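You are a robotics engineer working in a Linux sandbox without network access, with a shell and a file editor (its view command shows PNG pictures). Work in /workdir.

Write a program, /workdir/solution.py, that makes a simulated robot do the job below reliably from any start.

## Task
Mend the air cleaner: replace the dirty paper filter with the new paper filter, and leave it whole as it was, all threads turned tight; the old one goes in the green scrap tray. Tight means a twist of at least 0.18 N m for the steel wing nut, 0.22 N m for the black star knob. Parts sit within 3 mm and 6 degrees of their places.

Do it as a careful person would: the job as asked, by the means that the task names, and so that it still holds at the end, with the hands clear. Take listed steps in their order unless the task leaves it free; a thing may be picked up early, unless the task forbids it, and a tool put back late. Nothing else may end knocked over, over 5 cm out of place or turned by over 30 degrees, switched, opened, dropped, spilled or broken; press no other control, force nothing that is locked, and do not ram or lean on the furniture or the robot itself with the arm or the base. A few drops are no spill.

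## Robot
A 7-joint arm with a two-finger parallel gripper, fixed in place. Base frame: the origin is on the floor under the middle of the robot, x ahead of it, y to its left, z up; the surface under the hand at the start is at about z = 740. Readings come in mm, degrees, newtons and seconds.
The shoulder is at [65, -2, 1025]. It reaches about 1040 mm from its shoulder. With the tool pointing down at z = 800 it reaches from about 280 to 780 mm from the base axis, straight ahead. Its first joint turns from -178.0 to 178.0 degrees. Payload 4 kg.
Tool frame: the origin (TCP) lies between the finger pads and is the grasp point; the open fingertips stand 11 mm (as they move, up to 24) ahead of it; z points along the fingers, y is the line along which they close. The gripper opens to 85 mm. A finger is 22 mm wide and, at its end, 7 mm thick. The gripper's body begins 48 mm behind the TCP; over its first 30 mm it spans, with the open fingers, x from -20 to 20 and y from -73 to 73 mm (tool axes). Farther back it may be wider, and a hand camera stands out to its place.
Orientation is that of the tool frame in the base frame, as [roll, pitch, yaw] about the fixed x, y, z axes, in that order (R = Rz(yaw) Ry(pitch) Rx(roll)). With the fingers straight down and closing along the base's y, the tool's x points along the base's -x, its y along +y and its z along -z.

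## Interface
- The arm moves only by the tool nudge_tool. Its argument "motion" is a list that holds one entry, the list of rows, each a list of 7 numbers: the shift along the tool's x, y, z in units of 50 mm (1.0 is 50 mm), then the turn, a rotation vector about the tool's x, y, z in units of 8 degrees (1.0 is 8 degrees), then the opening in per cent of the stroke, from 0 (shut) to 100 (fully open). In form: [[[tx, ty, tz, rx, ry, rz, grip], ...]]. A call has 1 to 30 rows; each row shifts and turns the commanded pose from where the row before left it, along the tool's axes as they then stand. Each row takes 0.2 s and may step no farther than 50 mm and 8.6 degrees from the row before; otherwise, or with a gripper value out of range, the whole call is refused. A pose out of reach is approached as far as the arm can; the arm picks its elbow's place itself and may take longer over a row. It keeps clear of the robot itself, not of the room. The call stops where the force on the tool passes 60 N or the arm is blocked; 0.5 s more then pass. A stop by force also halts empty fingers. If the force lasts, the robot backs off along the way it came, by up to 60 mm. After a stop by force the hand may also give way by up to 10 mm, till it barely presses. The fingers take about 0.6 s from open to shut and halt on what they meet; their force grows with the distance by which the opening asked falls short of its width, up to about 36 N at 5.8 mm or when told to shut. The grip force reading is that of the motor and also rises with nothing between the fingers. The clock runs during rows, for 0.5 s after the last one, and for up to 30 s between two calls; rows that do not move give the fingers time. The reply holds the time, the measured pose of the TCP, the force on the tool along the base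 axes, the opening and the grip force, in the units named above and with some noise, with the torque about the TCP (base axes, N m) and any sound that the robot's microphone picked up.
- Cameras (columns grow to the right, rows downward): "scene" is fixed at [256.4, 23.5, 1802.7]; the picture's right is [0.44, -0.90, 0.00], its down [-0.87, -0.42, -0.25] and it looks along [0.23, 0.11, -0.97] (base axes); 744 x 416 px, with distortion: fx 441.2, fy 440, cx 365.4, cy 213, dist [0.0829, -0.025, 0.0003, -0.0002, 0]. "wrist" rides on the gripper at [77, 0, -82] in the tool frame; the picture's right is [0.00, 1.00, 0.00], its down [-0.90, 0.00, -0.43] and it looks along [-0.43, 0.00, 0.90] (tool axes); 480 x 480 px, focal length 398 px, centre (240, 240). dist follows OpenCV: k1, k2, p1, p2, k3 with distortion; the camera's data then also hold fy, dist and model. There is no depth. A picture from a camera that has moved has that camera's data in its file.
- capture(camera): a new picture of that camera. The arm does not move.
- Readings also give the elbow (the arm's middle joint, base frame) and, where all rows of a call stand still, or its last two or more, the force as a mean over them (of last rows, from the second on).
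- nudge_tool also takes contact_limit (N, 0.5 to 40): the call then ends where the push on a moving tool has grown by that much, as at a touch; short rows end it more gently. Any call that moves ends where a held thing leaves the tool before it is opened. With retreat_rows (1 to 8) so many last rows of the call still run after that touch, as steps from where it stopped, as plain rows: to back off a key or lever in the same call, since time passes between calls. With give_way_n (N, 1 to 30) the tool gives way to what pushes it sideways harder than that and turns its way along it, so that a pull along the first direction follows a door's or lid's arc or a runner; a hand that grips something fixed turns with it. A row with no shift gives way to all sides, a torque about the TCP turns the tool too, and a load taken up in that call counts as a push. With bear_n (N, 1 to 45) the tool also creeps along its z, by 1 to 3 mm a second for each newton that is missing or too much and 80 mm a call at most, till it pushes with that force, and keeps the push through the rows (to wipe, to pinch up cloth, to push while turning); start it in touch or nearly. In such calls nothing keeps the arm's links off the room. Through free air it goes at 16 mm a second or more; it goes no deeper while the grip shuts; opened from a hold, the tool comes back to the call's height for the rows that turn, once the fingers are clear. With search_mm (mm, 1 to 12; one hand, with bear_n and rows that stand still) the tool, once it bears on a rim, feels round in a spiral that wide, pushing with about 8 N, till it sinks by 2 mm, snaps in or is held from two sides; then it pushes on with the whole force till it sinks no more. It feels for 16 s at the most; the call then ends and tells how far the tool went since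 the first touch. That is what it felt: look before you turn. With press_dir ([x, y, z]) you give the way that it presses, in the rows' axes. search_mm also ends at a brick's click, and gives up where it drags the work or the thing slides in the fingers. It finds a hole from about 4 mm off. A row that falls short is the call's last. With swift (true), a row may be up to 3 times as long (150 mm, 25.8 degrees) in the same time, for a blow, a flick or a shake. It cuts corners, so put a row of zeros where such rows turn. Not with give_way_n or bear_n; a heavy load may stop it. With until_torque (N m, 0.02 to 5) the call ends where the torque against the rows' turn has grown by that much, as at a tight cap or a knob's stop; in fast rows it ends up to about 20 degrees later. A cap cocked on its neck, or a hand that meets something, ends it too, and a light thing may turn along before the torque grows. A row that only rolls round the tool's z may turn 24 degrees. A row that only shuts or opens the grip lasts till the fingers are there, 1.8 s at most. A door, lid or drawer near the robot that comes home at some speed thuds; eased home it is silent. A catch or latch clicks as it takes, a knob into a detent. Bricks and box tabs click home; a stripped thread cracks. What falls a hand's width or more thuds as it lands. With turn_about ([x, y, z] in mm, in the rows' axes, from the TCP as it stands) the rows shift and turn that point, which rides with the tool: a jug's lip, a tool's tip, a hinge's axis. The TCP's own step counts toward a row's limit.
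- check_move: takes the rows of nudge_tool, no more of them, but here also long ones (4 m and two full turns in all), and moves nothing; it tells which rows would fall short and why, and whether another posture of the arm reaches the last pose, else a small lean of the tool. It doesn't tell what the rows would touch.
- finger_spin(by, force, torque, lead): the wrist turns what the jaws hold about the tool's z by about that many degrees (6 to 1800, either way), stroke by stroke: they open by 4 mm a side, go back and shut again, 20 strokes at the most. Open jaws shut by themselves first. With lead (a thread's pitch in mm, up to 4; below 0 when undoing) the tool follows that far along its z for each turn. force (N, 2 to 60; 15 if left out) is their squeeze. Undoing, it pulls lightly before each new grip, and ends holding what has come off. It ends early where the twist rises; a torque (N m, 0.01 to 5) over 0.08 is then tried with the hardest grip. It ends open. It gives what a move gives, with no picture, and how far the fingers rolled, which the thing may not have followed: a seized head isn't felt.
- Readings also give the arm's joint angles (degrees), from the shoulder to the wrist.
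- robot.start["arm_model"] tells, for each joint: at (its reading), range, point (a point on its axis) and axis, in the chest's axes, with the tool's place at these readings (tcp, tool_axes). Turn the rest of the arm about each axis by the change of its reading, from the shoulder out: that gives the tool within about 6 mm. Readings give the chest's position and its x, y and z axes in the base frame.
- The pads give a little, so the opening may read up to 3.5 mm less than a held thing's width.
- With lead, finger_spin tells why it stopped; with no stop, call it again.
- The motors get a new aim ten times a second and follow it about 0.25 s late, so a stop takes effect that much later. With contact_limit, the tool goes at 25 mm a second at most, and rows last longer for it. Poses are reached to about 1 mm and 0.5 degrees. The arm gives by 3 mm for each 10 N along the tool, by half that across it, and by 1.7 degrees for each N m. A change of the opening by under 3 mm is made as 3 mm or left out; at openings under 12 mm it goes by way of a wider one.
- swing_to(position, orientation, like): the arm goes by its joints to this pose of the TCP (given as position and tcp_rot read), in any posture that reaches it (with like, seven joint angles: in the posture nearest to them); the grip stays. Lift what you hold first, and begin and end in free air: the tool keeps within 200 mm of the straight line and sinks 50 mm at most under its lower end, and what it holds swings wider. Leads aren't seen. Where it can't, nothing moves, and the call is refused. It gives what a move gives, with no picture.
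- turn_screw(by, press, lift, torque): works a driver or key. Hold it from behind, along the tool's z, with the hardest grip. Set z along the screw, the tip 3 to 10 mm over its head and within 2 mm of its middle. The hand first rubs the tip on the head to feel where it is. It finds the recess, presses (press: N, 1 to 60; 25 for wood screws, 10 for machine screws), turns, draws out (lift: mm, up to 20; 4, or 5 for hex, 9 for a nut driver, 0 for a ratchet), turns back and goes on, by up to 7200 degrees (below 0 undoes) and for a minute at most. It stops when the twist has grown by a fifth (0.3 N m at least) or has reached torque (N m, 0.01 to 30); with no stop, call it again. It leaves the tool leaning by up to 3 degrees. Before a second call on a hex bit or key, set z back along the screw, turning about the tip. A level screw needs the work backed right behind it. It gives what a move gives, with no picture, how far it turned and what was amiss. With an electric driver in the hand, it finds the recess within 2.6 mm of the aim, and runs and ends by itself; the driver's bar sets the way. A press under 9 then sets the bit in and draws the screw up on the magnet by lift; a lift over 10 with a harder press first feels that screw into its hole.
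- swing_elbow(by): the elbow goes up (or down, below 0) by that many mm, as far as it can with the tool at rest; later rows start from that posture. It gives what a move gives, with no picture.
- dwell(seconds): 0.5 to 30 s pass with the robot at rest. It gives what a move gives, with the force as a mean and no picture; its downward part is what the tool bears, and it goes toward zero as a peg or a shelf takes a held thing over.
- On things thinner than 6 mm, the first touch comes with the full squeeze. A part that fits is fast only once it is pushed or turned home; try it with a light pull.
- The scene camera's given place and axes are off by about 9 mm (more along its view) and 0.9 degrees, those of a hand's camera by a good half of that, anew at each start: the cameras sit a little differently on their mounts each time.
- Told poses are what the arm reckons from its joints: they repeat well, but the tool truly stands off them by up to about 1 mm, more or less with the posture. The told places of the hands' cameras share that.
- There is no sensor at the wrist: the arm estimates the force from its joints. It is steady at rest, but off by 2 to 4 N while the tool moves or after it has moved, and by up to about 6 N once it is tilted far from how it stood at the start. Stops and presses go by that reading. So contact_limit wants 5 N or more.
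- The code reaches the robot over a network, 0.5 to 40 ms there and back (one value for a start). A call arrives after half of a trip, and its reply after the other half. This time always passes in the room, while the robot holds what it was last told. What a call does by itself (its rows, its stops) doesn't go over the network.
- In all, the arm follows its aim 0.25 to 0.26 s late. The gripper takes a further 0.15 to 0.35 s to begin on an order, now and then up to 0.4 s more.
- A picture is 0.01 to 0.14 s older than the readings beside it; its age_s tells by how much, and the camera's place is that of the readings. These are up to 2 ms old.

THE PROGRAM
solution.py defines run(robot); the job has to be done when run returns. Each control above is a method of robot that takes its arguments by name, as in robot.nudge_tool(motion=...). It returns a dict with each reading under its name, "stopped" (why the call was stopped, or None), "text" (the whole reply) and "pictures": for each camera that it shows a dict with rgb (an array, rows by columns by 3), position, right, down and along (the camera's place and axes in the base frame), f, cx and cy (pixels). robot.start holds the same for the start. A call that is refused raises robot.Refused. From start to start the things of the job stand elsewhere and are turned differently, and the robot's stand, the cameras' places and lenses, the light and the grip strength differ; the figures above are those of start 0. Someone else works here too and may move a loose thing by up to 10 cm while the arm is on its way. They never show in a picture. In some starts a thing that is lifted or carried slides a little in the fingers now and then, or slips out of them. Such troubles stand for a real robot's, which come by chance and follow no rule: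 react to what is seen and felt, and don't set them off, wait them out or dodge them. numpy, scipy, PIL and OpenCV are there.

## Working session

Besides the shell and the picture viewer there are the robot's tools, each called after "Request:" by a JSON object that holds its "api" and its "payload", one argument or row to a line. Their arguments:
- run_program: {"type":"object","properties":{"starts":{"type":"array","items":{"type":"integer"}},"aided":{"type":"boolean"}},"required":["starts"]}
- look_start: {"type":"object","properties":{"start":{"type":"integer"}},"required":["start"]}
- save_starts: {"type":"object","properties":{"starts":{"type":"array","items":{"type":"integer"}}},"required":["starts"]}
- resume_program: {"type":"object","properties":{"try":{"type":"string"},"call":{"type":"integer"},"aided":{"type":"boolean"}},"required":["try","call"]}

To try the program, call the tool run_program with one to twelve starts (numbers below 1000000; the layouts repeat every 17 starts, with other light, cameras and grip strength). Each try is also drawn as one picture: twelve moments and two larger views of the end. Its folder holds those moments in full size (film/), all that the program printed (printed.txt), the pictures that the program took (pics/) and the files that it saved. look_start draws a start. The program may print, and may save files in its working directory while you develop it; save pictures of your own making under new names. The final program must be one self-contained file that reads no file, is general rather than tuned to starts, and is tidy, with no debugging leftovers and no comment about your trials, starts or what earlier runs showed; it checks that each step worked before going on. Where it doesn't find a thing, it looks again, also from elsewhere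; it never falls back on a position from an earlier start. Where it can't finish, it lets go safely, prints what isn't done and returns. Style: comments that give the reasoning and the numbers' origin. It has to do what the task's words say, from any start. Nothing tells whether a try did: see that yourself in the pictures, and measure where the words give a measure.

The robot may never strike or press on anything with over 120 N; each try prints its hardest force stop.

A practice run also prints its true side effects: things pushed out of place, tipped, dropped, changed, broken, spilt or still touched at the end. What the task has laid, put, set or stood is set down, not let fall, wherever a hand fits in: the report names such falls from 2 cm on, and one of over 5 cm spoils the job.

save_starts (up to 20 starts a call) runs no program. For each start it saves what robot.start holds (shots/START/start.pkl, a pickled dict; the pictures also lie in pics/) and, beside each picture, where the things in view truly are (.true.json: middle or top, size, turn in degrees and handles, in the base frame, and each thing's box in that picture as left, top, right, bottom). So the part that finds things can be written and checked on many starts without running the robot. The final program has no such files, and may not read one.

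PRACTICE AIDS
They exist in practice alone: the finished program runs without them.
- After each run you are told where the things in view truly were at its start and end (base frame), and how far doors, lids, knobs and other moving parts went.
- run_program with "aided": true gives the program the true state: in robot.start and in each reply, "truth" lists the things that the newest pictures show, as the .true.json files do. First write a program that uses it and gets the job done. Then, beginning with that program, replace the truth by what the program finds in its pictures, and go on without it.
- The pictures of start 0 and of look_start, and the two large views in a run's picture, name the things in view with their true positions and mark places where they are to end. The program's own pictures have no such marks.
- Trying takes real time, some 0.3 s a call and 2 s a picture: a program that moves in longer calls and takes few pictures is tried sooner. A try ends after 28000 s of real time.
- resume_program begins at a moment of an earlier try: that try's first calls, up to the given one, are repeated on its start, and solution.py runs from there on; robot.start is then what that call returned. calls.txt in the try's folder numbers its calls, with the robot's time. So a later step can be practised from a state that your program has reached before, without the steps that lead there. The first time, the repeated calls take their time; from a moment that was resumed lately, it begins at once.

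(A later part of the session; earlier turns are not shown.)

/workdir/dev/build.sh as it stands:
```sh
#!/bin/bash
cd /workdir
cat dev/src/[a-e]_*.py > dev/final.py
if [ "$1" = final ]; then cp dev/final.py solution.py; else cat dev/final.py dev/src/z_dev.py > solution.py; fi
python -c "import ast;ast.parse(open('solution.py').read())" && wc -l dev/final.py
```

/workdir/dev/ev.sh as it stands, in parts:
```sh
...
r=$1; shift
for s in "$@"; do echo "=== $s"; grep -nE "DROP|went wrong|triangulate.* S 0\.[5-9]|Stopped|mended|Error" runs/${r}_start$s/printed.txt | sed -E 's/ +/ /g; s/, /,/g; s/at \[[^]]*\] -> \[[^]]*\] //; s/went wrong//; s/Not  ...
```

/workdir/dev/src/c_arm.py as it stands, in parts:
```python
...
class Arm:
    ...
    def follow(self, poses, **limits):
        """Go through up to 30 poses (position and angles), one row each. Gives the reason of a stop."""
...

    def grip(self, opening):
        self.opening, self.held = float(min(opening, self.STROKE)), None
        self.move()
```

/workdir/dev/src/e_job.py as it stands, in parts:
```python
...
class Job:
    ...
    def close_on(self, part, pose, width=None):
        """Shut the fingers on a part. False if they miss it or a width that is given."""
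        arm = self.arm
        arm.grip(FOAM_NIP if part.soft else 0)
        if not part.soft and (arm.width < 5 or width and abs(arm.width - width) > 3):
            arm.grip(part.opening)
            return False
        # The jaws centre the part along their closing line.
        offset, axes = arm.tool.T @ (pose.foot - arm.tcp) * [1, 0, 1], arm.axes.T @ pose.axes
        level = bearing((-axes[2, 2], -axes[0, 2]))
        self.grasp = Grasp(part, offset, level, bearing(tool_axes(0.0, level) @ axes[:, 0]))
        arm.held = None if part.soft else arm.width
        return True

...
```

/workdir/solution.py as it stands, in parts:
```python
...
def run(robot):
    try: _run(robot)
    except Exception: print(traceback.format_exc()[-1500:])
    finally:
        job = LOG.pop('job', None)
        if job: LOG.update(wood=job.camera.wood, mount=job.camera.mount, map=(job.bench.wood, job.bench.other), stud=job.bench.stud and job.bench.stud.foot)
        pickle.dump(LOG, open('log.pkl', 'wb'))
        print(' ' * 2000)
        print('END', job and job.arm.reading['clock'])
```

```bash
cd /workdir; cp /tmp/sol_027.py solution.py; for s in 46 47 49 52 55 30 45 50; do echo "== $s"; grep -h "^ *EXP" runs/028_start$s/printed.txt | sed -E 's/ +/ /g; s/ t[0-9]+ y\S+//; s/H\[[^,]*, [^,]*, /H/' | awk '{printf "%s%s:%s ", $2,$3,($4=="ok"? $(NF-2):"LOST("$5","$6","$7")")}'; echo; done; grep -h "^ *EXP" runs/028_start*/printed.txt | awk '{c[$3" "$4]++} END{for(k in c) print k,c[k]}' | sort; grep -h "EXP.*LOST" runs/028_start*/printed.txt
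```

```text
== 46
0C:H21.0] 1D:LOST(51.1/2.0,51.1/2.3,51.1/2.1) 2A:H22.7] 3B:H22.6] 4C:H25.7] 5D:H23.2] 6A:H23.7] 7B:H25.8] 8C:H24.7] 9D:H23.3] 10A:H25.7] 11B:H25.4] 12C:H27.1] 13D:H23.9] 14A:LOST(48.1/18.1,it,slipped) 15B:H25.8] 16C:H23.7] 17D:H23.6] 18A:H24.2] 19B:H26.7] 
== 47
0A:H22.0] 1B:H22.9] 2C:H22.8] 3D:H22.8] 4A:H26.4] 5B:H27.1] 6C:H24.8] 7D:H24.7] 8A:H26.6] 9B:H25.7] 10C:H25.8] 11D:H24.7] 12A:H26.5] 13B:H26.7] 14C:H24.3] 15D:H22.9] 16A:H25.7] 17B:H25.7] 18C:H25.5] 19D:H23.3] 
== 49
0A:H24.8] 1B:H22.5] 2C:H21.9] 3D:H22.8] 4A:H22.4] 5B:H22.4] 6C:LOST(51.5/1.8,51.5/1.7,51.5/1.5) 7D:H21.0] 8A:H23.4] 9B:H24.5] 10C:H23.7] 11D:H21.6] 12A:H24.4] 13B:H24.5] 14C:H23.9] 15D:H22.6] 16A:H25.3] 17B:H24.8] 18C:H23.6] 19D:H22.6] 
== 52
0A:H25.3] 1B:H22.7] 2C:H21.4] 3D:H22.7] 4A:H22.9] 5B:H21.9] 6C:H25.9] 7D:H22.7] 8A:H24.9] 9B:H27.1] 10C:H25.2] 11D:H23.1] 12A:H24.7] 13B:H25.1] 14C:H26.0] 15D:H22.0] 16A:H26.8] 17B:H22.5] 18C:H25.7] 19D:H22.9] 
== 55
0B:H26.2] 1C:H26.3] 2D:H23.4] 3A:LOST(52.8/1.9,it,slipped) 4B:H26.0] 5C:H26.2] 6D:H24.1] 7A:H26.1] 8B:H26.8] 9C:H26.2] 10D:H24.0] 11A:H26.2] 12B:H25.7] 13C:H26.2] 14D:H23.9] 15A:H25.0] 16B:H25.6] 17C:H25.7] 18D:H23.0] 19A:H26.4] 
== 30
0D:H22.6] 1A:H22.9] 2B:H22.4] 3C:H21.5] 4D:H22.8] 5A:LOST(55.2/0.6,it,slipped) 6B:H24.9] 7C:H25.7] 8D:H22.3] 9A:H25.1] 10B:H24.9] 11C:H25.6] 12D:H22.5] 13A:H24.8] 14B:H24.6] 15C:H25.5] 16D:H21.9] 17A:LOST(52.4/0.6,it,slipped) 18B:H25.7] 19C:H25.1] 
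== 45
0B:H23.4] 1C:H21.1] 2D:H21.8] 3A:H20.7] 4B:H22.1] 5C:H20.5] 6D:H21.5] 7A:H20.8] 8B:H21.3] 9C:H24.4] 10D:H21.1] 11A:LOST(53.6/2.0,it,slipped) 12B:H25.8] 13C:H22.2] 14D:H22.7] 15A:H22.4] 16B:H22.1] 17C:H21.9] 18D:H22.6] 19A:H22.6] 
== 50
0D:H21.7] 1A:H21.6] 2B:H21.7] 3C:H22.2] 4D:H22.0] 5A:H21.4] 6B:H22.5] 7C:H20.9] 8D:H22.9] 9A:H20.2] 10B:H21.4] 11C:H21.5] 12D:H22.3] 13A:H24.6] 14B:H23.5] 15C:H21.4] 16D:H22.1] 17A:H22.0] 18B:H24.3] 19C:H24.3] 
A LOST 5
A ok 35
B ok 40
C LOST 1
C ok 39
D LOST 1
D ok 39
EXP 5 A LOST 55.2/0.6 it slipped from the fingers
EXP 17 A LOST 52.4/0.6 it slipped from the fingers
EXP 11 A LOST 53.6/2.0 it slipped from the fingers
EXP 1 D LOST 51.1/2.0 51.1/2.3 51.1/2.1 it slipped from the fingers
EXP 14 A LOST 48.1/18.1 it slipped from the fingers
EXP 6 C LOST 51.5/1.8 51.5/1.7 51.5/1.5 it slipped from the fingers
EXP 3 A LOST 52.8/1.9 it slipped from the fingers
```

```bash
cd /workdir; for s in 46 49; do n=$(grep -n "EXP [16] [DC] LOST" runs/028_start$s/printed.txt | head -1 | cut -d: -f1); sed -n "$((n-5)),$((n))p" runs/028_start$s/printed.txt | cut -c1-230; done
python - <<'E'
p='dev/src/c_arm.py'; s=open(p).read()
s=s.replace('''    def grip(self, opening):
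''','''    def pause(self, seconds):
        self.follow([np.array([*self.position, *self.angles])] * round(seconds / 0.2))

    def grip(self, opening):
''')
open(p,'w').write(s)
p='dev/src/e_job.py'; s=open(p).read()
old='''        if not part.soft and (arm.width < 5 or width and abs(arm.width - width) > 3):
            arm.grip(part.opening)
'''
new='''        if part.soft:
            arm.pause(1.6)      # on foam the fingers overshoot, and hold only once they have settled
        elif arm.width < 5 or width and abs(arm.width - width) > 3:
            arm.grip(part.opening)
'''
assert old in s
open(p,'w').write(s.replace(old,new))
E
dev/build.sh
```

```text
  . [380.0, 160.1, 788.4] y-150.0 p0 e [0.2, 0.1, 0.5] -0.1 F [-1.8, 2.2, 2.2] Tz 0.01 w 51.1 2.0 j7 3  n1 
  . [380.0, 160.1, 788.4] y-150.0 p0 e [0.2, 0.1, 0.5] -0.1 F [-1.5, 2.2, 2.3] Tz -0.01 w 51.1 2.3 j7 3  n1 
  . [380.0, 160.1, 788.4] y-150.0 p0 e [0.2, 0.1, 0.5] -0.1 F [-1.4, 2.3, 2.2] Tz -0.01 w 51.1 2.1 j7 3  n2 
. [379.6, 159.8, 887.4] y-150.0 p0 e [0.0, 0.0, 0.0] 0.0 F [-0.1, 0.3, -0.6] Tz 0.05 w 50.3 0.2 j7 3 H[7.8, -52.2, 120.5] t90 y-157.0 n4 STOP in row 4: the held thing left the tool; the commanded pose is  heard: thud
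. [379.8, 159.9, 887.7] y-150.0 p0 e [-0.0, -0.1, -0.2] 0.0 F [0.7, -0.3, -0.8] Tz 0.02 w 50.3 0.0 j7 3 H[7.9, -53.1, 119.8] t90 y-158.0 n1 
EXP 1 D LOST 51.1/2.0 51.1/2.3 51.1/2.1 it slipped from the fingers
  . [528.7, 350.7, 788.0] y-150.0 p0 e [0.3, -0.1, 0.4] 0.2 F [0.4, 0.5, 1.6] Tz 0.21 w 51.5 1.8 j7 -7  n1 
  . [528.7, 350.7, 788.1] y-150.0 p0 e [0.3, -0.1, 0.5] 0.2 F [0.5, 0.7, 1.7] Tz 0.21 w 51.5 1.7 j7 -7  n1 
  . [528.7, 350.7, 788.0] y-150.0 p0 e [0.3, -0.1, 0.4] 0.2 F [0.5, 0.7, 1.8] Tz 0.22 w 51.5 1.5 j7 -7  n2 
. [528.4, 350.7, 887.2] y-150.0 p0 e [0.0, -0.1, -0.4] 0.2 F [-1.5, 0.6, -0.8] Tz -0.03 w 54.4 0.0 j7 -7 H[0.2, 0.9, 22.2] t0 y-73.0 n4 
. [528.5, 350.8, 887.3] y-149.8 p0 e [0.0, 0.0, 0.0] 0.0 F [-1.5, 0.6, -0.3] Tz -0.02 w 59.2 3.2 j7 -7 H[0.9, 1.4, 121.3] t0 y-78.0 n10 STOP in row 4: the held thing left the tool; the commanded pose is  heard: thud
EXP 6 C LOST 51.5/1.8 51.5/1.7 51.5/1.5 it slipped from the fingers
1664 dev/final.py
```

```bash
cd /workdir; dev/build.sh; cat dev/x_drop.py >> solution.py; echo "_P, _SEED = 0.2, 7" >> solution.py; sed -i "s/print(' ' \* 2000)/print('.' * 600)/" solution.py; tail -3 solution.py
```

```text
1664 dev/final.py
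_SEED = 0
_PARTS = [p.name for p in (DIRTY, NEW, *STACK)]
_P, _SEED = 0.2, 7
```

Request:
{"api": "run_program", "payload": {
  "starts": [0,1,2,3,4,5,7,9,11,12,14,16],
  "aided": true
}}

```text
start 0: the program ran to its end; ended at 1535 s after 841 calls; force stops 0; side effects: none; picture: runs/029_start0/film.png
truly, at the start (base frame, mm): new paper filter middle [392.0, 158.0, 768.0], turned 170.0 degrees; red filter cover middle [550.0, 210.0, 842.0], turned -90.0 degrees; black star knob middle [550.0, 210.0, 904.0], turned -90.0 degrees; scrap top [435.0, -13.0, 744.0], turned -80.0 degrees
truly, at the end (base frame, mm): red filter cover middle [550.0, 210.0, 842.0], turned -91.0 degrees; black star knob middle [550.0, 210.0, 904.0], turned 41.0 degrees; dirty paper filter middle [435.0, -12.0, 772.0], turned -115.0 degrees; air cleaner leaflet middle [857.0, 192.0, 873.0], turned -89.0 degrees; green scrap tray middle [435.0, -13.0, 757.0], turned -80.0 degrees
9.9, 922.0] y-191.5 p0 e [0.0, 0.1, 0.0] 1.2 F [-0.3, 1.5, 1.6] Tz 0.35 w 29.6 35.5 j7 -30 H[0.4, -0.2, 18.0] t0 y50.0 n1 
      . [549.5, 209.9, 922.0] y-194.5 p0 e [0.0, 0.1, 0.0] 1.2 F [0.5, -0.2, 3.2] Tz 0.3 w 29.6 36.1 j7 -33 H[0.4, -0.2, 18.0] t0 y47.0 n1 
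      . [549.5, 209.9, 922.0] y-197.5 p0 e [0.0, 0.1, 0.0] 1.2 F [-0.6, -0.2, 2.4] Tz 0.46 w 29.6 35.9 j7 -35 H[0.4, -0.2, 18.0] t0 y44.0 n1 
      . [549.4, 210.2, 921.9] y-200.5 p0 e [-0.1, 0.4, -0.1] 1.2 F [-0.1, 0.6, 3.7] Tz 0.48 w 29.6 36.0 j7 -38 H[0.6, -0.0, 17.9] t0 y41.0 n1 
    < tighten True
    . [549.4, 210.3, 921.9] y-200.5 p0 e [-0.1, 0.5, -0.1] 0.2 F [-1.0, 1.0, 2.0] Tz 0.07 w 45.5 0.1 j7 -39 H[0.6, 0.1, 17.9] t0 y41.0 n1 
  > sight star knob t=1527
    . [549.3, 210.2, 956.3] y-200.5 p0 e [-0.2, 0.4, -0.2] 0.1 F [-0.6, -0.1, 0.2] Tz 0.1 w 45.5 0.0 j7 -39  n2 
    . [549.3, 210.2, 956.6] y-200.5 p0 e [-0.3, 0.2, 0.1] 0.1 F [-0.8, -0.2, 0.5] Tz 0.1 w 45.5 0.0 j7 -39  n1 
    #146 find KNOB [550.2, 209.7, 894.1] yaw 161.9 dtool [0.61, -0.02, -0.6] dyaw 2.4 S 0.96 T [550.0, 210.0] z894.0 y41.0 t0
  < sight 154.6
> scrap dirty filter t=1529
  . [549.2, 210.1, 960.0] y-200.5 p0 e [-0.4, 0.1, -0.1] 0.1 F [-0.3, 0.3, 1.2] Tz -0.02 w 45.5 0.0 j7 -39  n1 
  swung [24.0, 34.0, 1.3, 75.3, -0.6, 70.6, -43.0] 1530.8 [-0.3, 0.1, -0.0] None
  . [434.4, -12.2, 959.8] y-181.8 p0 e [-0.2, -0.6, -0.3] 0.1 F [0.2, 0.6, 1.2] Tz -0.03 w 45.5 0.0 j7 1  n7 
  > locate scrap tray t=1533
    #147 find TRAY [434.6, -11.8, 739.5] yaw 100.4 dtool [-0.05, 0.27, -0.0] dyaw -0.0 S 1.00 T [435.0, -13.0] z740.0 y-80.0 t0
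  > locate dirty filter t=1533
    #148 find DIRTY [434.0, -11.7, 743.5] yaw 335.0 dtool [-0.03, 0.19, -0.0] dyaw -0.0 S 0.95 T [435.0, -12.0] z744.0 y-115.0 t0
. [572.1, 122.3, 1139.6] y-166.7 p-25 e [-0.1, 0.7, 0.1] -0.1 F [-0.8, 0.9, 1.2] Tz -0.08 w 45.5 0.0 j7 -2  n7 
The air cleaner is mended.
........................................................................................................................................................................................................................................................................................................................................................................................................................................................................................................................................................................................................................
END 1535.0

start 1: the program ran to its end; ended at 1298 s after 758 calls; force stops 0; side effects: none; picture: runs/029_start1/film.png
truly, at the start (base frame, mm): new paper filter middle [771.0, 94.0, 768.0], turned -157.0 degrees; red filter cover middle [650.0, 110.0, 842.0], turned -90.0 degrees; black star knob middle [650.0, 110.0, 904.0], turned -90.0 degrees; scrap top [606.0, -51.0, 744.0], turned -91.0 degrees
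truly, at the end (base frame, mm): red filter cover middle [650.0, 110.0, 842.0], turned -90.0 degrees; black star knob middle [650.0, 110.0, 904.0], turned 30.0 degrees; dirty paper filter middle [613.0, -51.0, 772.0], turned -106.0 degrees; scrap top [606.0, -51.0, 744.0], turned -91.0 degrees; green scrap tray middle [606.0, -51.0, 757.0], turned -91.0 degrees
.5] Tz 0.19 w 29.6 39.6 j7 130  n1 
    > tighten -309.5 t=1283
      . [650.7, 109.4, 922.4] y-26.2 p0 e [0.0, 0.0, 0.0] 0.0 F [0.6, 0.0, 1.3] Tz -0.12 w 29.6 39.9 j7 129 H[1.0, 0.2, 18.4] t0 y33.0 n30 un=0.3 STOP in row 2: the torque grew by the amount asked; the commanded p
      . [650.7, 109.4, 922.4] y-29.2 p0 e [0.0, 0.0, 0.0] 1.5 F [2.3, -0.4, 2.2] Tz 0.66 w 29.6 39.8 j7 127 H[1.0, 0.2, 18.4] t0 y32.0 n1 
      . [650.6, 109.4, 922.4] y-32.2 p0 e [-0.1, 0.0, 0.0] 1.8 F [3.3, 0.8, 0.5] Tz 0.64 w 29.1 40.0 j7 125 H[0.9, 0.2, 18.4] t0 y30.0 n1 
    < tighten True
    . [650.6, 109.4, 922.4] y-32.2 p0 e [-0.1, 0.0, 0.0] 0.7 F [1.5, 0.5, 1.0] Tz 0.1 w 45.6 0.1 j7 124 H[0.9, 0.2, 18.4] t0 y30.0 n1 
  > sight star knob t=1286
    . [650.3, 109.6, 956.7] y-32.2 p0 e [-0.4, 0.2, 0.2] 0.8 F [1.3, 1.5, -0.5] Tz -0.03 w 45.6 0.1 j7 125  n2 
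    . [650.4, 109.4, 956.4] y-32.2 p0 e [-0.0, -0.2, -0.1] 0.7 F [1.3, 1.7, -0.2] Tz -0.03 w 45.6 0.1 j7 125  n1 
    #129 find KNOB [650.3, 109.5, 893.3] yaw 150.8 dtool [0.08, -0.13, 0.16] dyaw 3.0 S 0.92 T [650.0, 110.0] z894.0 y30.0 t0
  < sight 153.84
> scrap dirty filter t=1288
  . [649.8, 110.1, 959.9] y-32.2 p0 e [-0.6, 0.5, -0.2] 0.8 F [0.6, -0.8, 0.7] Tz -0.06 w 45.6 0.1 j7 125  n1 
  swung [9.4, 44.1, -2.2, 56.4, 1.5, 79.7, 136.7] 1290.8 [0.4, 0.0, 0.1] None
  . [607.4, -51.0, 959.4] y-185.3 p0 e [-0.0, 0.0, -0.7] -0.1 F [2.1, 0.7, 0.8] Tz 0.01 w 45.6 0.1 j7 15  n20 
  > locate scrap tray t=1295
    #130 find TRAY [607.4, -51.1, 739.5] yaw 90.8 dtool [0.01, 0.08, -0.0] dyaw -0.0 S 1.00 T [606.0, -51.0] z740.0 y-91.0 t0
  > locate dirty filter t=1295
    #131 find DIRTY [613.1, -51.1, 743.5] yaw 344.2 dtool [-0.05, -0.15, -0.0] dyaw -0.0 S 0.89 T [613.0, -51.0] z744.0 y-106.0 t0
. [572.6, 121.6, 1140.1] y-166.6 p-25 e [0.4, -0.1, 0.6] 0.1 F [1.7, -0.3, -0.3] Tz 0.08 w 45.6 0.1 j7 7  n7 
The air cleaner is mended.
........................................................................................................................................................................................................................................................................................................................................................................................................................................................................................................................................................................................................................
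END 1297.6

start 2: the program ran to its end; ended at 1716 s after 922 calls; force stops 0; side effects: none; picture: runs/029_start2/film.png
truly, at the start (base frame, mm): new paper filter middle [624.0, 307.0, 768.0], turned -17.0 degrees; red filter cover middle [700.0, 210.0, 842.0], turned -90.0 degrees; black star knob middle [700.0, 210.0, 904.0], turned -90.0 degrees; scrap top [686.0, -22.0, 744.0], turned -101.0 degrees
truly, at the end (base frame, mm): red filter cover middle [700.0, 210.0, 842.0], turned -91.0 degrees; black star knob middle [700.0, 210.0, 904.0], turned 45.0 degrees; dirty paper filter middle [690.0, -20.0, 772.0], turned 73.0 degrees; green scrap tray middle [687.0, -22.0, 757.0], turned -101.0 degrees
 -0.16 w 29.6 36.1 j7 -31 H[-0.5, -0.2, 19.4] t0 y53.0 n30 un=0.3 STOP in row 22: the torque grew by the amount asked; the commanded 
      . [700.4, 209.7, 923.4] y-190.4 p0 e [0.0, 0.0, 0.0] 1.1 F [-0.2, 1.2, 2.3] Tz 0.37 w 29.6 35.5 j7 -33 H[-0.5, -0.2, 19.4] t0 y51.0 n1 
      . [700.4, 209.7, 923.4] y-193.4 p0 e [0.0, 0.0, 0.0] 1.1 F [1.1, -1.2, 2.3] Tz 0.39 w 29.6 35.5 j7 -36 H[-0.5, -0.2, 19.4] t0 y48.0 n1 
      . [700.4, 209.7, 923.4] y-196.4 p0 e [0.0, 0.0, 0.0] 1.2 F [1.1, 0.5, 1.4] Tz 0.55 w 29.6 35.8 j7 -38 H[-0.5, -0.2, 19.4] t0 y45.0 n1 
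    < tighten True
    . [700.4, 209.7, 923.4] y-196.4 p0 e [0.0, 0.0, 0.0] 0.5 F [1.8, -0.3, 0.6] Tz 0.12 w 45.6 0.0 j7 -39 H[-0.5, -0.2, 19.4] t0 y45.0 n1 
  > sight star knob t=1708
    . [700.4, 209.8, 957.3] y-196.4 p0 e [0.0, 0.1, -0.1] 0.5 F [1.2, 1.6, 0.5] Tz 0.17 w 45.6 0.1 j7 -38  n2 
    . [700.5, 209.9, 957.3] y-196.4 p0 e [-0.1, -0.2, -0.1] 0.5 F [0.8, 1.3, 1.0] Tz 0.15 w 45.6 0.0 j7 -38  n1 
    #177 find KNOB [700.5, 210.1, 894.1] yaw 164.4 dtool [-0.11, -0.05, 0.26] dyaw 0.8 S 0.91 T [700.0, 210.0] z894.0 y45.0 t0
  < sight 153.74
> scrap dirty filter t=1709
  . [700.4, 210.3, 961.7] y-196.4 p0 e [-0.2, 0.2, 0.7] 0.5 F [0.1, 0.8, 0.9] Tz 0.03 w 45.6 0.1 j7 -38  n1 
  swung [17.5, 59.4, -2.9, 24.8, 2.5, 96.0, -35.2] 1711.5 [-0.6, 0.0, 0.5] None
  . [688.0, -19.8, 961.2] y-181.9 p0 e [-0.2, 1.2, 0.2] 0.2 F [0.4, 0.5, 1.8] Tz 0.11 w 45.6 0.0 j7 -1  n6 
  > locate scrap tray t=1713
    #178 find TRAY [688.4, -21.4, 740.4] yaw 78.3 dtool [0.1, 0.41, -0.0] dyaw -0.1 S 1.00 T [687.0, -22.0] z740.0 y-101.0 t0
  > locate dirty filter t=1713
    #179 find DIRTY [690.3, -20.1, 744.4] yaw 163.2 dtool [0.12, 0.12, -0.0] dyaw -0.0 S 0.73 T [690.0, -20.0] z744.0 y73.0 t0
. [573.2, 121.0, 1139.9] y-166.6 p-25 e [1.0, -0.6, -0.5] -0.1 F [1.4, 1.1, 2.6] Tz 0.11 w 45.6 0.1 j7 -2  n7 
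The air cleaner is mended.
........................................................................................................................................................................................................................................................................................................................................................................................................................................................................................................................................................................................................................
END 1716.1

start 3: the program ran to its end; ended at 1450 s after 793 calls; force stops 0; side effects: none; picture: runs/029_start3/film.png
truly, at the start (base frame, mm): new paper filter middle [540.0, 297.0, 768.0], turned -77.0 degrees; red filter cover middle [550.0, 160.0, 842.0], turned -90.0 degrees; black star knob middle [550.0, 160.0, 904.0], turned -90.0 degrees; scrap top [521.0, -166.0, 744.0], turned -63.0 degrees; yellow fuse middle [519.0, -357.0, 762.0], turned -90.0 degrees; green scrap tray middle [521.0, -166.0, 757.0], turned -63.0 degrees; yellow fuse middle [519.0, -399.0, 762.0], turned -90.0 degrees; blue fuse middle [581.0, -357.0, 762.0], turned -90.0 degrees; blue fuse middle [519.0, -441.0, 762.0], turned -90.0 degrees; green fuse middle [581.0, -399.0, 762.0], turned -90.0 degrees; red fuse middle [519.0, -483.0, 762.0], turned -90.0 degrees; orange fuse middle [581.0, -441.0, 762.0], turned -90.0 degrees; brown relay middle [647.0, -360.0, 765.0], turned -90.0 degrees
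truly, at the end (base frame, mm): red filter cover middle [550.0, 160.0, 842.0], turned -90.0 degrees; black star knob middle [550.0, 160.0, 904.0], turned -142.0 degrees; dirty paper filter middle [522.0, -163.0, 772.0], turned -65.0 degrees; scrap top [521.0, -166.0, 744.0], turned -63.0 degrees; air cleaner leaflet middle [827.0, 129.0, 873.0], turned -74.0 degrees
0.0] 0.0 F [-0.8, 0.0, 0.3] Tz -0.06 w 29.5 40.4 j7 110 H[-0.5, 0.0, 18.0] t0 y-138.0 n30 un=0.3 STOP in row 3: the torque grew by the amount asked; the commanded p
      . [549.7, 160.2, 921.9] y-20.9 p0 e [0.1, 0.1, -0.1] 1.6 F [0.2, -1.4, 0.6] Tz 0.62 w 29.3 40.5 j7 109 H[-0.4, -0.1, 17.9] t0 y-139.0 n1 
      . [549.7, 160.2, 921.9] y-23.9 p0 e [0.1, 0.1, -0.1] 1.7 F [-1.3, -1.4, -0.3] Tz 0.71 w 29.5 40.9 j7 107 H[-0.4, -0.1, 17.9] t0 y-142.0 n1 
    < tighten True
    . [549.6, 160.2, 921.8] y-23.9 p0 e [0.0, 0.1, -0.2] 0.5 F [-1.2, -1.3, -0.1] Tz 0.17 w 45.6 0.1 j7 106 H[-0.5, 0.0, 17.8] t0 y-142.0 n1 
  > sight star knob t=1432
    . [549.3, 159.6, 957.1] y-23.9 p0 e [-0.3, -0.5, 0.3] 0.5 F [-1.2, -0.9, -1.0] Tz -0.06 w 45.6 0.1 j7 108  n2 
    . [549.2, 159.8, 956.5] y-23.9 p0 e [-0.3, -0.3, -0.3] 0.5 F [-1.1, -0.9, -1.0] Tz -0.04 w 45.6 0.1 j7 108  n1 
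    #144 find KNOB [549.7, 159.9, 893.3] yaw 38.7 dtool [-0.33, -0.16, 0.47] dyaw 2.6 S 0.91 T [550.0, 160.0] z894.0 y-142.0 t0
  < sight 153.53
> scrap dirty filter t=1434
  . [550.3, 160.5, 960.9] y-23.9 p0 e [0.8, 0.4, 0.5] 0.5 F [-0.5, 0.1, 0.3] Tz -0.07 w 45.6 0.2 j7 108  n1 
  swung [17.1, 31.9, -1.8, 79.1, 1.3, 69.1, 137.0] 1438.7 [-0.5, 0.3, -0.1] None
  . [519.9, -165.1, 960.0] y-199.7 p0 e [-0.4, -0.6, -0.4] -0.0 F [-1.2, 0.7, -1.4] Tz 0.15 w 45.6 0.0 j7 21  n22 
  > locate scrap tray t=1444
    #145 find TRAY [520.7, -164.8, 739.8] yaw 118.0 dtool [0.42, 0.12, -0.0] dyaw -0.0 S 0.98 T [521.0, -166.0] z740.0 y-63.0 t0
  > locate dirty filter t=1444
    #146 find DIRTY [521.8, -162.1, 743.8] yaw 325.4 dtool [0.38, 0.12, -0.0] dyaw -0.0 S 0.81 T [522.0, -163.0] z744.0 y-65.0 t0
swung [-18.7, 28.3, 1.8, 85.0, -1.1, 66.6, 1.4] 1447.0 [0.4, -0.4, 0.7] None
. [572.8, 120.7, 1139.2] y-166.6 p-25 e [0.5, -0.9, -0.6] -0.0 F [-1.2, 0.0, -0.3] Tz 0.12 w 45.6 0.1 j7 -2  n9 
The air cleaner is mended.
........................................................................................................................................................................................................................................................................................................................................................................................................................................................................................................................................................................................................................
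END 1450.1

start 4: the program ran to its end; ended at 1270 s after 711 calls; force stops 0; side effects: none; picture: runs/029_start4/film.png
truly, at the start (base frame, mm): new paper filter middle [603.0, 317.0, 768.0], turned -6.0 degrees; red filter cover middle [700.0, 160.0, 842.0], turned -90.0 degrees; black star knob middle [700.0, 160.0, 904.0], turned -90.0 degrees; scrap top [592.0, 6.0, 744.0], turned -116.0 degrees; green scrap tray middle [592.0, 6.0, 757.0], turned -116.0 degrees
truly, at the end (base frame, mm): red filter cover middle [701.0, 160.0, 842.0], turned -90.0 degrees; black star knob middle [700.0, 160.0, 904.0], turned 41.0 degrees; dirty paper filter middle [591.0, 7.0, 772.0], turned -103.0 degrees; green scrap tray middle [592.0, 6.0, 757.0], turned -116.0 degrees
9.2 36.7 j7 -30 H[0.2, -0.3, 18.2] t0 y49.0 n30 un=0.3 STOP in row 22: the torque grew by the amount asked; the commanded 
      . [699.8, 159.8, 922.2] y-194.4 p0 e [0.0, 0.0, 0.0] 1.1 F [-0.9, -1.5, 1.3] Tz 0.18 w 29.2 36.7 j7 -32 H[0.1, -0.3, 18.2] t0 y47.0 n1 
      . [699.8, 159.8, 922.1] y-197.4 p0 e [0.0, 0.0, -0.1] 1.0 F [-2.2, -1.0, 1.3] Tz 0.45 w 29.5 36.9 j7 -35 H[0.1, -0.3, 18.1] t0 y44.0 n1 
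      . [699.8, 159.8, 922.1] y-200.4 p0 e [0.0, 0.0, -0.1] 1.3 F [-2.2, -1.7, 2.0] Tz 0.49 w 29.5 37.2 j7 -37 H[0.1, -0.3, 18.1] t0 y41.0 n1 
    < tighten True
    . [699.9, 159.8, 922.3] y-200.4 p0 e [0.1, 0.0, 0.1] 0.2 F [-1.4, -2.3, 0.6] Tz 0.05 w 45.7 0.1 j7 -38 H[0.0, -0.3, 18.3] t0 y41.0 n1 
  > sight star knob t=1262
    . [699.7, 159.8, 956.8] y-200.4 p0 e [-0.1, -0.0, 0.4] 0.3 F [-0.9, 0.9, 0.2] Tz -0.1 w 45.7 0.0 j7 -38  n2 
    . [699.8, 159.5, 956.5] y-200.4 p0 e [-0.5, -0.3, 0.1] 0.3 F [-0.9, 0.9, 0.3] Tz -0.1 w 45.7 0.1 j7 -38  n1 
    #123 find KNOB [700.4, 159.5, 893.8] yaw 161.7 dtool [0.21, 0.28, -0.35] dyaw 1.2 S 0.97 T [700.0, 160.0] z894.0 y41.0 t0
  < sight 154.35
> scrap dirty filter t=1264
  . [700.8, 159.6, 959.5] y-200.4 p0 e [0.5, -0.2, -0.5] 0.3 F [-2.0, -0.4, 1.3] Tz -0.05 w 45.7 0.0 j7 -37  n1 
  swung [13.7, 55.2, -0.6, 34.0, 0.5, 90.8, -34.2] 1266.2 [-0.3, -0.1, -0.4] None
  . [592.6, 5.8, 959.5] y-179.3 p0 e [-0.9, -0.7, -0.5] -0.0 F [-1.1, 0.2, 1.4] Tz -0.08 w 45.7 0.3 j7 -2  n5 
  > locate scrap tray t=1268
    #124 find TRAY [593.6, 6.7, 739.4] yaw 64.8 dtool [0.05, -0.21, -0.0] dyaw 0.1 S 1.00 T [592.0, 6.0] z740.0 y-116.0 t0
  > locate dirty filter t=1268
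    #125 find DIRTY [590.8, 7.5, 743.4] yaw 346.8 dtool [-0.08, 0.09, 0.0] dyaw -0.0 S 0.89 T [591.0, 7.0] z744.0 y-103.0 t0
. [572.0, 121.7, 1138.6] y-166.6 p-25 e [-0.2, 0.1, -0.8] 0.0 F [-2.7, -0.8, -1.4] Tz -0.09 w 45.7 0.2 j7 -2  n6 
The air cleaner is mended.
........................................................................................................................................................................................................................................................................................................................................................................................................................................................................................................................................................................................................................
END 1269.6

start 5: the program ran to its end; ended at 2114 s after 1070 calls; force stops 0; side effects: none; picture: runs/029_start5/film.png
truly, at the start (base frame, mm): new paper filter middle [660.0, 111.0, 768.0], turned -125.0 degrees; red filter cover middle [550.0, 60.0, 842.0], turned -90.0 degrees; black star knob middle [550.0, 60.0, 904.0], turned -90.0 degrees; scrap top [610.0, -195.0, 744.0], turned -97.0 degrees
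truly, at the end (base frame, mm): red filter cover middle [550.0, 61.0, 842.0], turned -90.0 degrees; black star knob middle [550.0, 60.0, 904.0], turned 23.0 degrees; dirty paper filter middle [610.0, -192.0, 772.0], turned -177.0 degrees; air cleaner leaflet middle [885.0, 115.0, 873.0], turned -102.0 degrees
-210.1 p0 e [-0.1, -0.1, 0.0] 1.1 F [0.2, -1.1, 1.1] Tz 0.06 w 29.6 33.7 j7 -30 H[-0.7, 0.2, 19.6] t0 y31.0 n1 
      . [550.6, 59.8, 923.6] y-213.1 p0 e [-0.1, -0.1, 0.0] 1.1 F [-0.8, -0.7, 1.8] Tz 0.2 w 29.6 34.2 j7 -32 H[-0.7, 0.2, 19.6] t0 y29.0 n1 
      . [550.6, 59.8, 923.6] y-216.1 p0 e [-0.1, -0.1, 0.0] 1.4 F [0.3, -1.0, 0.8] Tz 0.45 w 29.6 34.2 j7 -35 H[-0.7, 0.2, 19.6] t0 y26.0 n1 
      . [550.6, 59.8, 923.6] y-219.1 p0 e [-0.1, -0.1, 0.0] 1.6 F [-1.3, -1.2, 0.3] Tz 0.52 w 29.6 33.9 j7 -37 H[-0.7, 0.2, 19.6] t0 y23.0 n1 
    < tighten True
    . [550.6, 59.9, 923.7] y-219.1 p0 e [-0.1, 0.0, 0.1] 0.5 F [-0.4, 0.5, 0.6] Tz -0.2 w 45.6 0.1 j7 -38 H[-0.6, 0.3, 19.7] t0 y23.0 n1 
  > sight star knob t=2105
    . [550.5, 60.0, 957.7] y-219.1 p0 e [-0.2, 0.1, 0.4] 0.5 F [-0.3, -0.1, -1.5] Tz -0.4 w 45.6 0.0 j7 -39  n2 
    . [549.8, 60.0, 957.5] y-219.1 p0 e [-0.4, -0.6, 0.2] 0.5 F [-0.1, 0.3, 0.1] Tz -0.38 w 45.6 0.0 j7 -39  n1 
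    #219 find KNOB [550.6, 60.5, 894.7] yaw 143.2 dtool [0.32, -0.12, -0.44] dyaw 0.4 S 0.97 T [550.0, 60.0] z894.0 y23.0 t0
  < sight 154.44
> scrap dirty filter t=2107
  . [549.4, 60.4, 960.7] y-219.1 p0 e [-0.8, -0.2, -0.2] 0.5 F [0.0, -0.8, -2.1] Tz -0.36 w 45.6 0.2 j7 -39  n1 
  swung [7.8, 29.2, 1.6, 83.7, -1.0, 67.5, -45.1] 2109.0 [-0.6, -0.4, -0.7] None
  . [611.3, -194.1, 960.6] y-199.3 p0 e [0.4, -0.6, -0.3] -0.2 F [-0.9, 0.2, -1.1] Tz -0.26 w 45.6 0.1 j7 0  n7 
  > locate scrap tray t=2111
    #220 find TRAY [611.0, -194.2, 740.3] yaw 83.3 dtool [0.31, 0.6, -0.01] dyaw -0.1 S 1.00 T [610.0, -195.0] z740.0 y-97.0 t0
  > locate dirty filter t=2111
    #221 find DIRTY [610.2, -191.7, 744.3] yaw 295.8 dtool [0.19, 0.28, -0.0] dyaw -0.0 S 0.95 T [610.0, -192.0] z744.0 y-177.0 t0
. [572.1, 121.8, 1140.2] y-166.6 p-25 e [-0.1, 0.1, -0.1] -0.1 F [-0.1, -0.1, -0.7] Tz -0.24 w 45.6 0.1 j7 -4  n10 
The air cleaner is mended.
........................................................................................................................................................................................................................................................................................................................................................................................................................................................................................................................................................................................................................
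END 2114.4

start 7: the program ran to its end; ended at 1691 s after 917 calls; force stops 0; side effects: ac knob on the floor; picture: runs/029_start7/film.png
truly, at the start (base frame, mm): new paper filter middle [377.0, 141.0, 768.0], turned 67.0 degrees; red filter cover middle [550.0, 110.0, 842.0], turned -90.0 degrees; black star knob middle [550.0, 110.0, 904.0], turned -90.0 degrees; scrap top [460.0, -127.0, 744.0], turned -116.0 degrees; green scrap tray middle [460.0, -127.0, 757.0], turned -116.0 degrees; yellow fuse middle [519.0, -407.0, 762.0], turned -90.0 degrees; yellow fuse middle [519.0, -449.0, 762.0], turned -90.0 degrees; blue fuse middle [581.0, -407.0, 762.0], turned -90.0 degrees; blue fuse middle [519.0, -491.0, 762.0], turned -90.0 degrees; green fuse middle [581.0, -449.0, 762.0], turned -90.0 degrees
truly, at the end (base frame, mm): red filter cover middle [551.0, 110.0, 842.0], turned -90.0 degrees; dirty paper filter middle [463.0, -126.0, 772.0], turned -120.0 degrees; brown relay middle [647.0, -410.0, 765.0], turned -90.0 degrees; blue fuse middle [581.0, -407.0, 762.0], turned -90.0 degrees; grey relay middle [647.0, -470.0, 765.0], turned -90.0 degrees; green fuse middle [581.0, -449.0, 762.0], turned -90.0 degrees; yellow fuse middle [519.0, -407.0, 762.0], turned -90.0 degrees; orange fuse middle [581.0, -491.0, 762.0], turned -90.0 degrees; wooden fuse holder middle [585.0, -470.0, 749.0], turned -90.0 degrees; yellow fuse middle [519.0, -449.0, 762.0], turned -90.0 degrees; grey relay middle [647.0, -530.0, 765.0], turned -90.0 degrees; blue fuse middle [519.0, -491.0, 762.0], turned -90.0 degrees; green fuse middle [581.0, -533.0, 762.0], turned -90.0 degrees; red fuse middle [519.0, -533.0, 762.0], turned -90.0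 degrees; green scrap tray middle [460.0, -127.0, 757.0], turned -116.0 degrees; fuse panel leaflet middle [874.0, -640.0, 873.0], turned -90.0 degrees
 n6 
    . [599.8, -281.5, 960.3] y-232.0 p-32 e [-0.1, -0.3, -0.6] 0.1 F [-1.2, 0.0, -1.0] Tz 0.01 w 85.2 0.0 j7 2  n5 
    swung [-18.7, 28.6, 1.0, 94.3, 29.9, 33.4, -54.2] 1654.4 [-0.5, -0.2, -0.9] None
    . [689.8, -251.9, 961.3] y-272.0 p-32 e [0.1, 0.1, 0.4] -0.2 F [-1.1, 0.5, -0.4] Tz 0.0 w 85.2 0.0 j7 -87  n5 
    #210 triangulate KNOB at [685.0, -390.0, 739.9] -> [661.9, -414.7, 755.6] mid [651.9, -415.7, 755.5] lean 90 way -174 S 0.35 5s T [676.0, 154.0] z0.0 y-174.0 t0
    . [560.1, -490.3, 960.4] y-154.6 p-32 e [-0.1, 0.5, -0.4] 0.1 F [-0.6, -0.2, -2.3] Tz 0.0 w 85.2 0.0 j7 65  n15 
    swung [-58.5, 56.7, -1.5, 39.4, -31.0, 81.3, 87.2] 1671.2 [0.5, -0.3, 0.1] None
    . [550.3, -398.2, 961.2] y-194.6 p-32 e [-1.1, -1.4, 0.3] -0.3 F [-1.7, -1.3, -1.0] Tz 0.01 w 85.2 0.0 j7 58  n5 
    . [605.3, -319.7, 961.0] y-234.6 p-32 e [0.2, -0.6, 0.1] -0.1 F [-1.7, -0.7, -0.3] Tz 0.17 w 85.2 0.1 j7 1  n5 
    swung [-21.6, 31.0, 1.5, 90.0, 28.4, 34.3, -52.2] 1678.8 [-0.5, -0.6, -0.3] None
    . [695.9, -294.2, 961.1] y-274.6 p-32 e [-0.3, -0.2, 0.2] -0.1 F [-0.2, -0.1, -0.3] Tz -0.04 w 85.2 0.1 j7 -83  n5 
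    #214 triangulate KNOB at [685.0, -431.7, 739.9] -> [651.4, -450.8, 752.6] mid [651.3, -460.1, 756.2] lean 69 way -91 S 0.40 7s T [676.0, 154.0] z0.0 y-174.0 t0
> unload t=1681
  . [695.9, -294.0, 961.3] y-274.6 p-32 e [-0.3, 0.0, 0.4] 0.0 F [-0.2, -0.6, -0.5] Tz -0.03 w 85.2 0.0 j7 -83  n1 
  . [695.9, -294.0, 961.3] y-274.6 p-32 e [-0.3, 0.0, 0.4] 0.0 F [-0.1, -0.6, -0.5] Tz -0.04 w 85.2 0.1 j7 -83  n1 
  . [695.6, -294.2, 1004.8] y-274.6 p-32 e [-0.6, -0.2, -0.1] 0.0 F [-0.3, 0.2, 0.6] Tz -0.06 w 85.2 0.0 j7 -80  n11 co=6.0 
  . [695.9, -294.0, 1004.7] y-274.6 p-32 e [-0.3, 0.0, -0.2] 0.0 F [-0.4, 0.3, 0.7] Tz -0.06 w 85.2 0.0 j7 -80  n1 
Stopped: the star knob is lost. Not done: fit the star knob; see that the dirty filter is still in the tray.
........................................................................................................................................................................................................................................................................................................................................................................................................................................................................................................................................................................................................................
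END 1691.4

start 9: the program ran to its end; ended at 1377 s after 754 calls; force stops 0; side effects: none; picture: runs/029_start9/film.png
truly, at the start (base frame, mm): new paper filter middle [494.0, 152.0, 768.0], turned 42.0 degrees; red filter cover middle [600.0, 110.0, 842.0], turned -90.0 degrees; black star knob middle [600.0, 110.0, 904.0], turned -90.0 degrees; scrap top [573.0, -100.0, 744.0], turned -126.0 degrees; green scrap tray middle [573.0, -100.0, 757.0], turned -126.0 degrees; yellow fuse middle [569.0, -407.0, 762.0], turned -90.0 degrees
truly, at the end (base frame, mm): red filter cover middle [601.0, 109.0, 842.0], turned -89.0 degrees; black star knob middle [600.0, 110.0, 904.0], turned 30.0 degrees; dirty paper filter middle [573.0, -98.0, 772.0], turned -113.0 degrees; scrap top [573.0, -100.0, 744.0], turned -126.0 degrees; air cleaner leaflet middle [867.0, 201.0, 873.0], turned -111.0 degrees; green scrap tray middle [573.0, -100.0, 757.0], turned -126.0 degrees
9, 0.2] Tz -0.27 w 29.3 35.8 j7 8 H[-1.4, 1.0, 19.6] t0 y37.0 n30 un=0.3 STOP in row 9: the torque grew by the amount asked; the commanded p
      . [600.4, 111.7, 923.6] y-145.4 p0 e [0.0, 0.0, 0.0] 1.5 F [-0.5, 0.8, -1.1] Tz 0.32 w 29.3 35.8 j7 6 H[-1.3, 1.0, 19.6] t0 y36.0 n1 
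      . [600.5, 111.7, 923.6] y-148.4 p0 e [0.1, 0.0, 0.0] 1.8 F [-0.5, -0.2, 2.8] Tz 0.35 w 29.6 35.5 j7 4 H[-1.3, 1.1, 19.6] t0 y33.0 n1 
      . [600.5, 111.7, 923.6] y-151.4 p0 e [0.1, 0.0, 0.0] 1.7 F [-0.5, -0.4, 1.1] Tz 0.62 w 29.6 35.7 j7 2 H[-1.3, 1.1, 19.6] t0 y30.0 n1 
    < tighten True
    . [600.4, 111.7, 923.6] y-151.4 p0 e [0.0, 0.0, 0.0] 0.6 F [-1.2, 1.6, -0.1] Tz -0.02 w 45.6 0.1 j7 1 H[-1.1, 1.2, 19.6] t0 y30.0 n1 
  > sight star knob t=1367
    . [600.1, 111.3, 957.3] y-151.4 p0 e [-0.3, -0.4, 0.1] 0.6 F [-1.2, 2.2, -0.6] Tz -0.2 w 45.6 0.0 j7 2  n2 
    . [599.7, 110.3, 957.5] y-151.4 p0 e [0.2, -0.4, 0.3] 0.6 F [-0.8, 2.4, 0.6] Tz -0.1 w 45.6 0.0 j7 2  n1 
    #134 find KNOB [600.5, 111.4, 895.4] yaw 209.7 dtool [1.23, -0.08, -1.2] dyaw 1.4 S 0.99 T [600.0, 110.0] z894.0 y30.0 t0
  < sight 155.19
> scrap dirty filter t=1369
  . [599.6, 110.3, 960.8] y-151.4 p0 e [0.1, -0.4, 0.0] 0.6 F [0.5, 2.0, 0.5] Tz 0.02 w 45.6 0.0 j7 2  n1 
  swung [11.3, 36.6, -0.4, 70.5, 0.5, 73.0, 16.8] 1371.8 [0.1, -0.2, -0.5] None
  . [574.5, -97.7, 961.2] y-190.8 p0 e [0.1, 0.9, 0.4] 0.0 F [-0.1, 1.9, -0.5] Tz -0.12 w 45.6 0.1 j7 5  n6 
  > locate scrap tray t=1374
    #135 find TRAY [574.4, -98.8, 740.2] yaw 53.6 dtool [0.1, 0.21, -0.0] dyaw 0.0 S 1.00 T [573.0, -100.0] z740.0 y-126.0 t0
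  > locate dirty filter t=1374
    #136 find DIRTY [573.5, -97.7, 744.2] yaw 337.7 dtool [0.17, 0.27, -0.0] dyaw -0.0 S 0.84 T [573.0, -98.0] z744.0 y-113.0 t0
. [572.4, 120.5, 1139.6] y-166.6 p-25 e [0.2, -1.1, -0.6] -0.0 F [-0.7, 1.7, 0.4] Tz -0.19 w 45.6 0.1 j7 1  n8 
The air cleaner is mended.
........................................................................................................................................................................................................................................................................................................................................................................................................................................................................................................................................................................................................................
END 1377.3

start 11: the program ran to its end; ended at 1476 s after 781 calls; force stops 0; side effects: none; picture: runs/029_start11/film.png
truly, at the start (base frame, mm): new paper filter middle [490.0, 168.0, 768.0], turned -141.0 degrees; red filter cover middle [650.0, 160.0, 842.0], turned -90.0 degrees; black star knob middle [650.0, 160.0, 904.0], turned -90.0 degrees; scrap top [565.0, -101.0, 744.0], turned -57.0 degrees
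truly, at the end (base frame, mm): red filter cover middle [650.0, 159.0, 842.0], turned -91.0 degrees; black star knob middle [650.0, 160.0, 904.0], turned 44.0 degrees; dirty paper filter middle [565.0, -100.0, 772.0], turned -116.0 degrees; green scrap tray middle [565.0, -101.0, 757.0], turned -57.0 degrees
 29.6 34.3 j7 -20 H[0.8, 0.2, 16.7] t0 y52.0 n30 un=0.3 STOP in row 22: the torque grew by the amount asked; the commanded 
      . [649.3, 160.4, 920.7] y-191.1 p0 e [0.0, 0.0, 0.0] 1.0 F [-2.0, 0.3, 2.7] Tz 0.42 w 29.6 34.4 j7 -22 H[0.9, 0.2, 16.7] t0 y50.0 n1 
      . [649.3, 160.4, 920.6] y-194.1 p0 e [0.0, 0.0, -0.1] 1.1 F [0.0, -0.8, 1.6] Tz 0.31 w 29.6 34.4 j7 -24 H[0.9, 0.1, 16.6] t0 y47.0 n1 
      . [649.3, 160.4, 920.6] y-197.1 p0 e [0.0, 0.0, -0.1] 1.2 F [-1.8, -1.5, 2.6] Tz 0.61 w 29.6 34.7 j7 -27 H[0.9, 0.1, 16.6] t0 y45.0 n1 
    < tighten True
    . [649.3, 160.4, 920.7] y-197.1 p0 e [0.0, 0.0, 0.0] 0.2 F [-0.2, -0.4, 1.7] Tz 0.16 w 45.6 0.1 j7 -28 H[0.9, 0.1, 16.7] t0 y44.0 n1 
  > sight star knob t=1467
    . [649.0, 160.3, 955.4] y-197.1 p0 e [-0.3, -0.1, 0.3] 0.2 F [-0.4, -0.1, 1.1] Tz 0.13 w 45.6 0.1 j7 -28  n2 
    . [649.4, 160.4, 955.4] y-197.1 p0 e [-0.0, 0.6, 0.3] 0.2 F [-0.2, -0.4, 1.7] Tz 0.11 w 45.6 0.0 j7 -28  n1 
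    #143 find KNOB [649.8, 159.9, 892.4] yaw 163.9 dtool [0.31, -0.12, -0.25] dyaw 1.0 S 0.97 T [650.0, 160.0] z894.0 y44.0 t0
  < sight 154.25
> scrap dirty filter t=1469
  . [649.8, 159.9, 958.9] y-197.1 p0 e [0.4, 0.1, 0.2] 0.2 F [-0.7, -1.0, 1.6] Tz 0.06 w 45.6 0.1 j7 -28  n1 
  swung [15.3, 45.6, 0.7, 53.6, -0.4, 81.0, -31.7] 1471.3 [-0.1, -0.0, 0.5] None
  . [565.2, -101.6, 959.6] y-191.3 p0 e [-0.4, -0.2, 0.9] -0.2 F [1.1, 0.0, 1.5] Tz 0.07 w 45.6 0.0 j7 0  n7 
  > locate scrap tray t=1473
    #144 find TRAY [565.7, -101.7, 738.1] yaw 122.8 dtool [0.22, 0.29, -0.0] dyaw -0.0 S 1.00 T [565.0, -101.0] z740.0 y-57.0 t0
  > locate dirty filter t=1473
    #145 find DIRTY [564.4, -99.7, 742.1] yaw 333.7 dtool [0.06, 0.1, -0.0] dyaw -0.0 S 0.90 T [565.0, -100.0] z744.0 y-116.0 t0
. [571.9, 122.0, 1138.7] y-166.6 p-25 e [-0.3, 0.4, 0.6] 0.1 F [-0.3, -0.2, 2.0] Tz -0.01 w 45.6 0.1 j7 -2  n8 
The air cleaner is mended.
........................................................................................................................................................................................................................................................................................................................................................................................................................................................................................................................................................................................................................
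END 1476.0

start 12: the program ran to its end; ended at 1302 s after 749 calls; force stops 0; side effects: none; picture: runs/029_start12/film.png
truly, at the start (base frame, mm): new paper filter middle [516.0, 384.0, 768.0], turned -41.0 degrees; red filter cover middle [550.0, 210.0, 842.0], turned -90.0 degrees; black star knob middle [550.0, 210.0, 904.0], turned -90.0 degrees
truly, at the end (base frame, mm): red filter cover middle [550.0, 210.0, 842.0], turned -90.0 degrees; black star knob middle [550.0, 210.0, 904.0], turned 44.0 degrees; dirty paper filter middle [483.0, -90.0, 772.0], turned -125.0 degrees; scrap top [482.0, -91.0, 744.0], turned -115.0 degrees; air cleaner leaflet middle [807.0, 103.0, 873.0], turned -98.0 degrees
2] y-188.1 p0 e [0.0, -0.1, 0.0] 0.7 F [-0.6, -0.6, -0.7] Tz 0.41 w 29.3 39.0 j7 -23 H[-1.0, -0.3, 19.2] t0 y53.0 n1 
      . [550.9, 209.6, 923.2] y-191.1 p0 e [0.0, -0.1, 0.0] 0.6 F [0.8, 1.1, 0.1] Tz 0.14 w 29.7 38.8 j7 -26 H[-1.0, -0.3, 19.2] t0 y50.0 n1 
      . [550.9, 209.6, 923.2] y-194.1 p0 e [0.0, -0.1, 0.0] 0.8 F [-0.9, 0.5, -0.2] Tz 0.65 w 29.7 39.0 j7 -29 H[-1.0, -0.2, 19.2] t0 y47.0 n1 
      . [550.9, 209.6, 923.2] y-197.1 p0 e [0.0, -0.1, 0.0] 1.0 F [-1.7, -0.8, -0.1] Tz 0.75 w 29.7 38.9 j7 -31 H[-1.0, -0.2, 19.2] t0 y44.0 n1 
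    < tighten True
    . [550.9, 209.7, 923.3] y-197.1 p0 e [0.0, 0.0, 0.1] 0.0 F [0.2, 1.0, -1.1] Tz 0.19 w 45.5 0.0 j7 -32 H[-1.0, -0.1, 19.3] t0 y44.0 n1 
  > sight star knob t=1293
    . [550.6, 209.6, 957.2] y-197.1 p0 e [-0.3, -0.1, 0.4] 0.0 F [-1.4, 0.9, -1.3] Tz 0.0 w 45.5 0.1 j7 -33  n2 
    . [550.7, 209.5, 956.8] y-197.1 p0 e [0.3, -0.2, 0.0] 0.0 F [-1.5, 1.0, -1.4] Tz 0.02 w 45.5 0.2 j7 -33  n1 
    #129 find KNOB [550.7, 209.5, 894.0] yaw 163.8 dtool [0.28, 0.09, -0.24] dyaw 1.7 S 0.97 T [550.0, 210.0] z894.0 y44.0 t0
  < sight 154.24
> scrap dirty filter t=1294
  . [550.5, 209.7, 960.2] y-197.1 p0 e [0.1, 0.0, -0.2] 0.0 F [-1.1, 0.2, -1.3] Tz -0.03 w 45.5 0.1 j7 -33  n1 
  swung [23.7, 34.4, 1.3, 74.5, -0.9, 71.4, -39.5] 1296.5 [0.5, -0.1, 0.1] None
  . [483.7, -91.6, 960.6] y-192.1 p0 e [0.0, -0.7, 0.2] -0.3 F [-0.4, 0.9, 0.2] Tz 0.15 w 45.5 0.0 j7 2  n8 
  > locate scrap tray t=1299
    #130 find TRAY [483.8, -91.1, 739.8] yaw 245.1 dtool [0.16, 0.16, -0.0] dyaw -0.0 S 1.00 T [482.0, -91.0] z740.0 y-115.0 t0
  > locate dirty filter t=1299
    #131 find DIRTY [483.4, -90.5, 743.8] yaw 324.8 dtool [0.13, 0.25, -0.0] dyaw -0.0 S 0.92 T [483.0, -90.0] z744.0 y-125.0 t0
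. [572.3, 120.2, 1139.8] y-166.6 p-25 e [0.1, -1.5, -0.0] -0.2 F [0.3, 2.0, -1.8] Tz 0.07 w 45.5 0.1 j7 -1  n8 
The air cleaner is mended.
........................................................................................................................................................................................................................................................................................................................................................................................................................................................................................................................................................................................................................
END 1301.8

start 14: the program ran to its end; ended at 1524 s after 838 calls; force stops 0; side effects: none; picture: runs/029_start14/film.png
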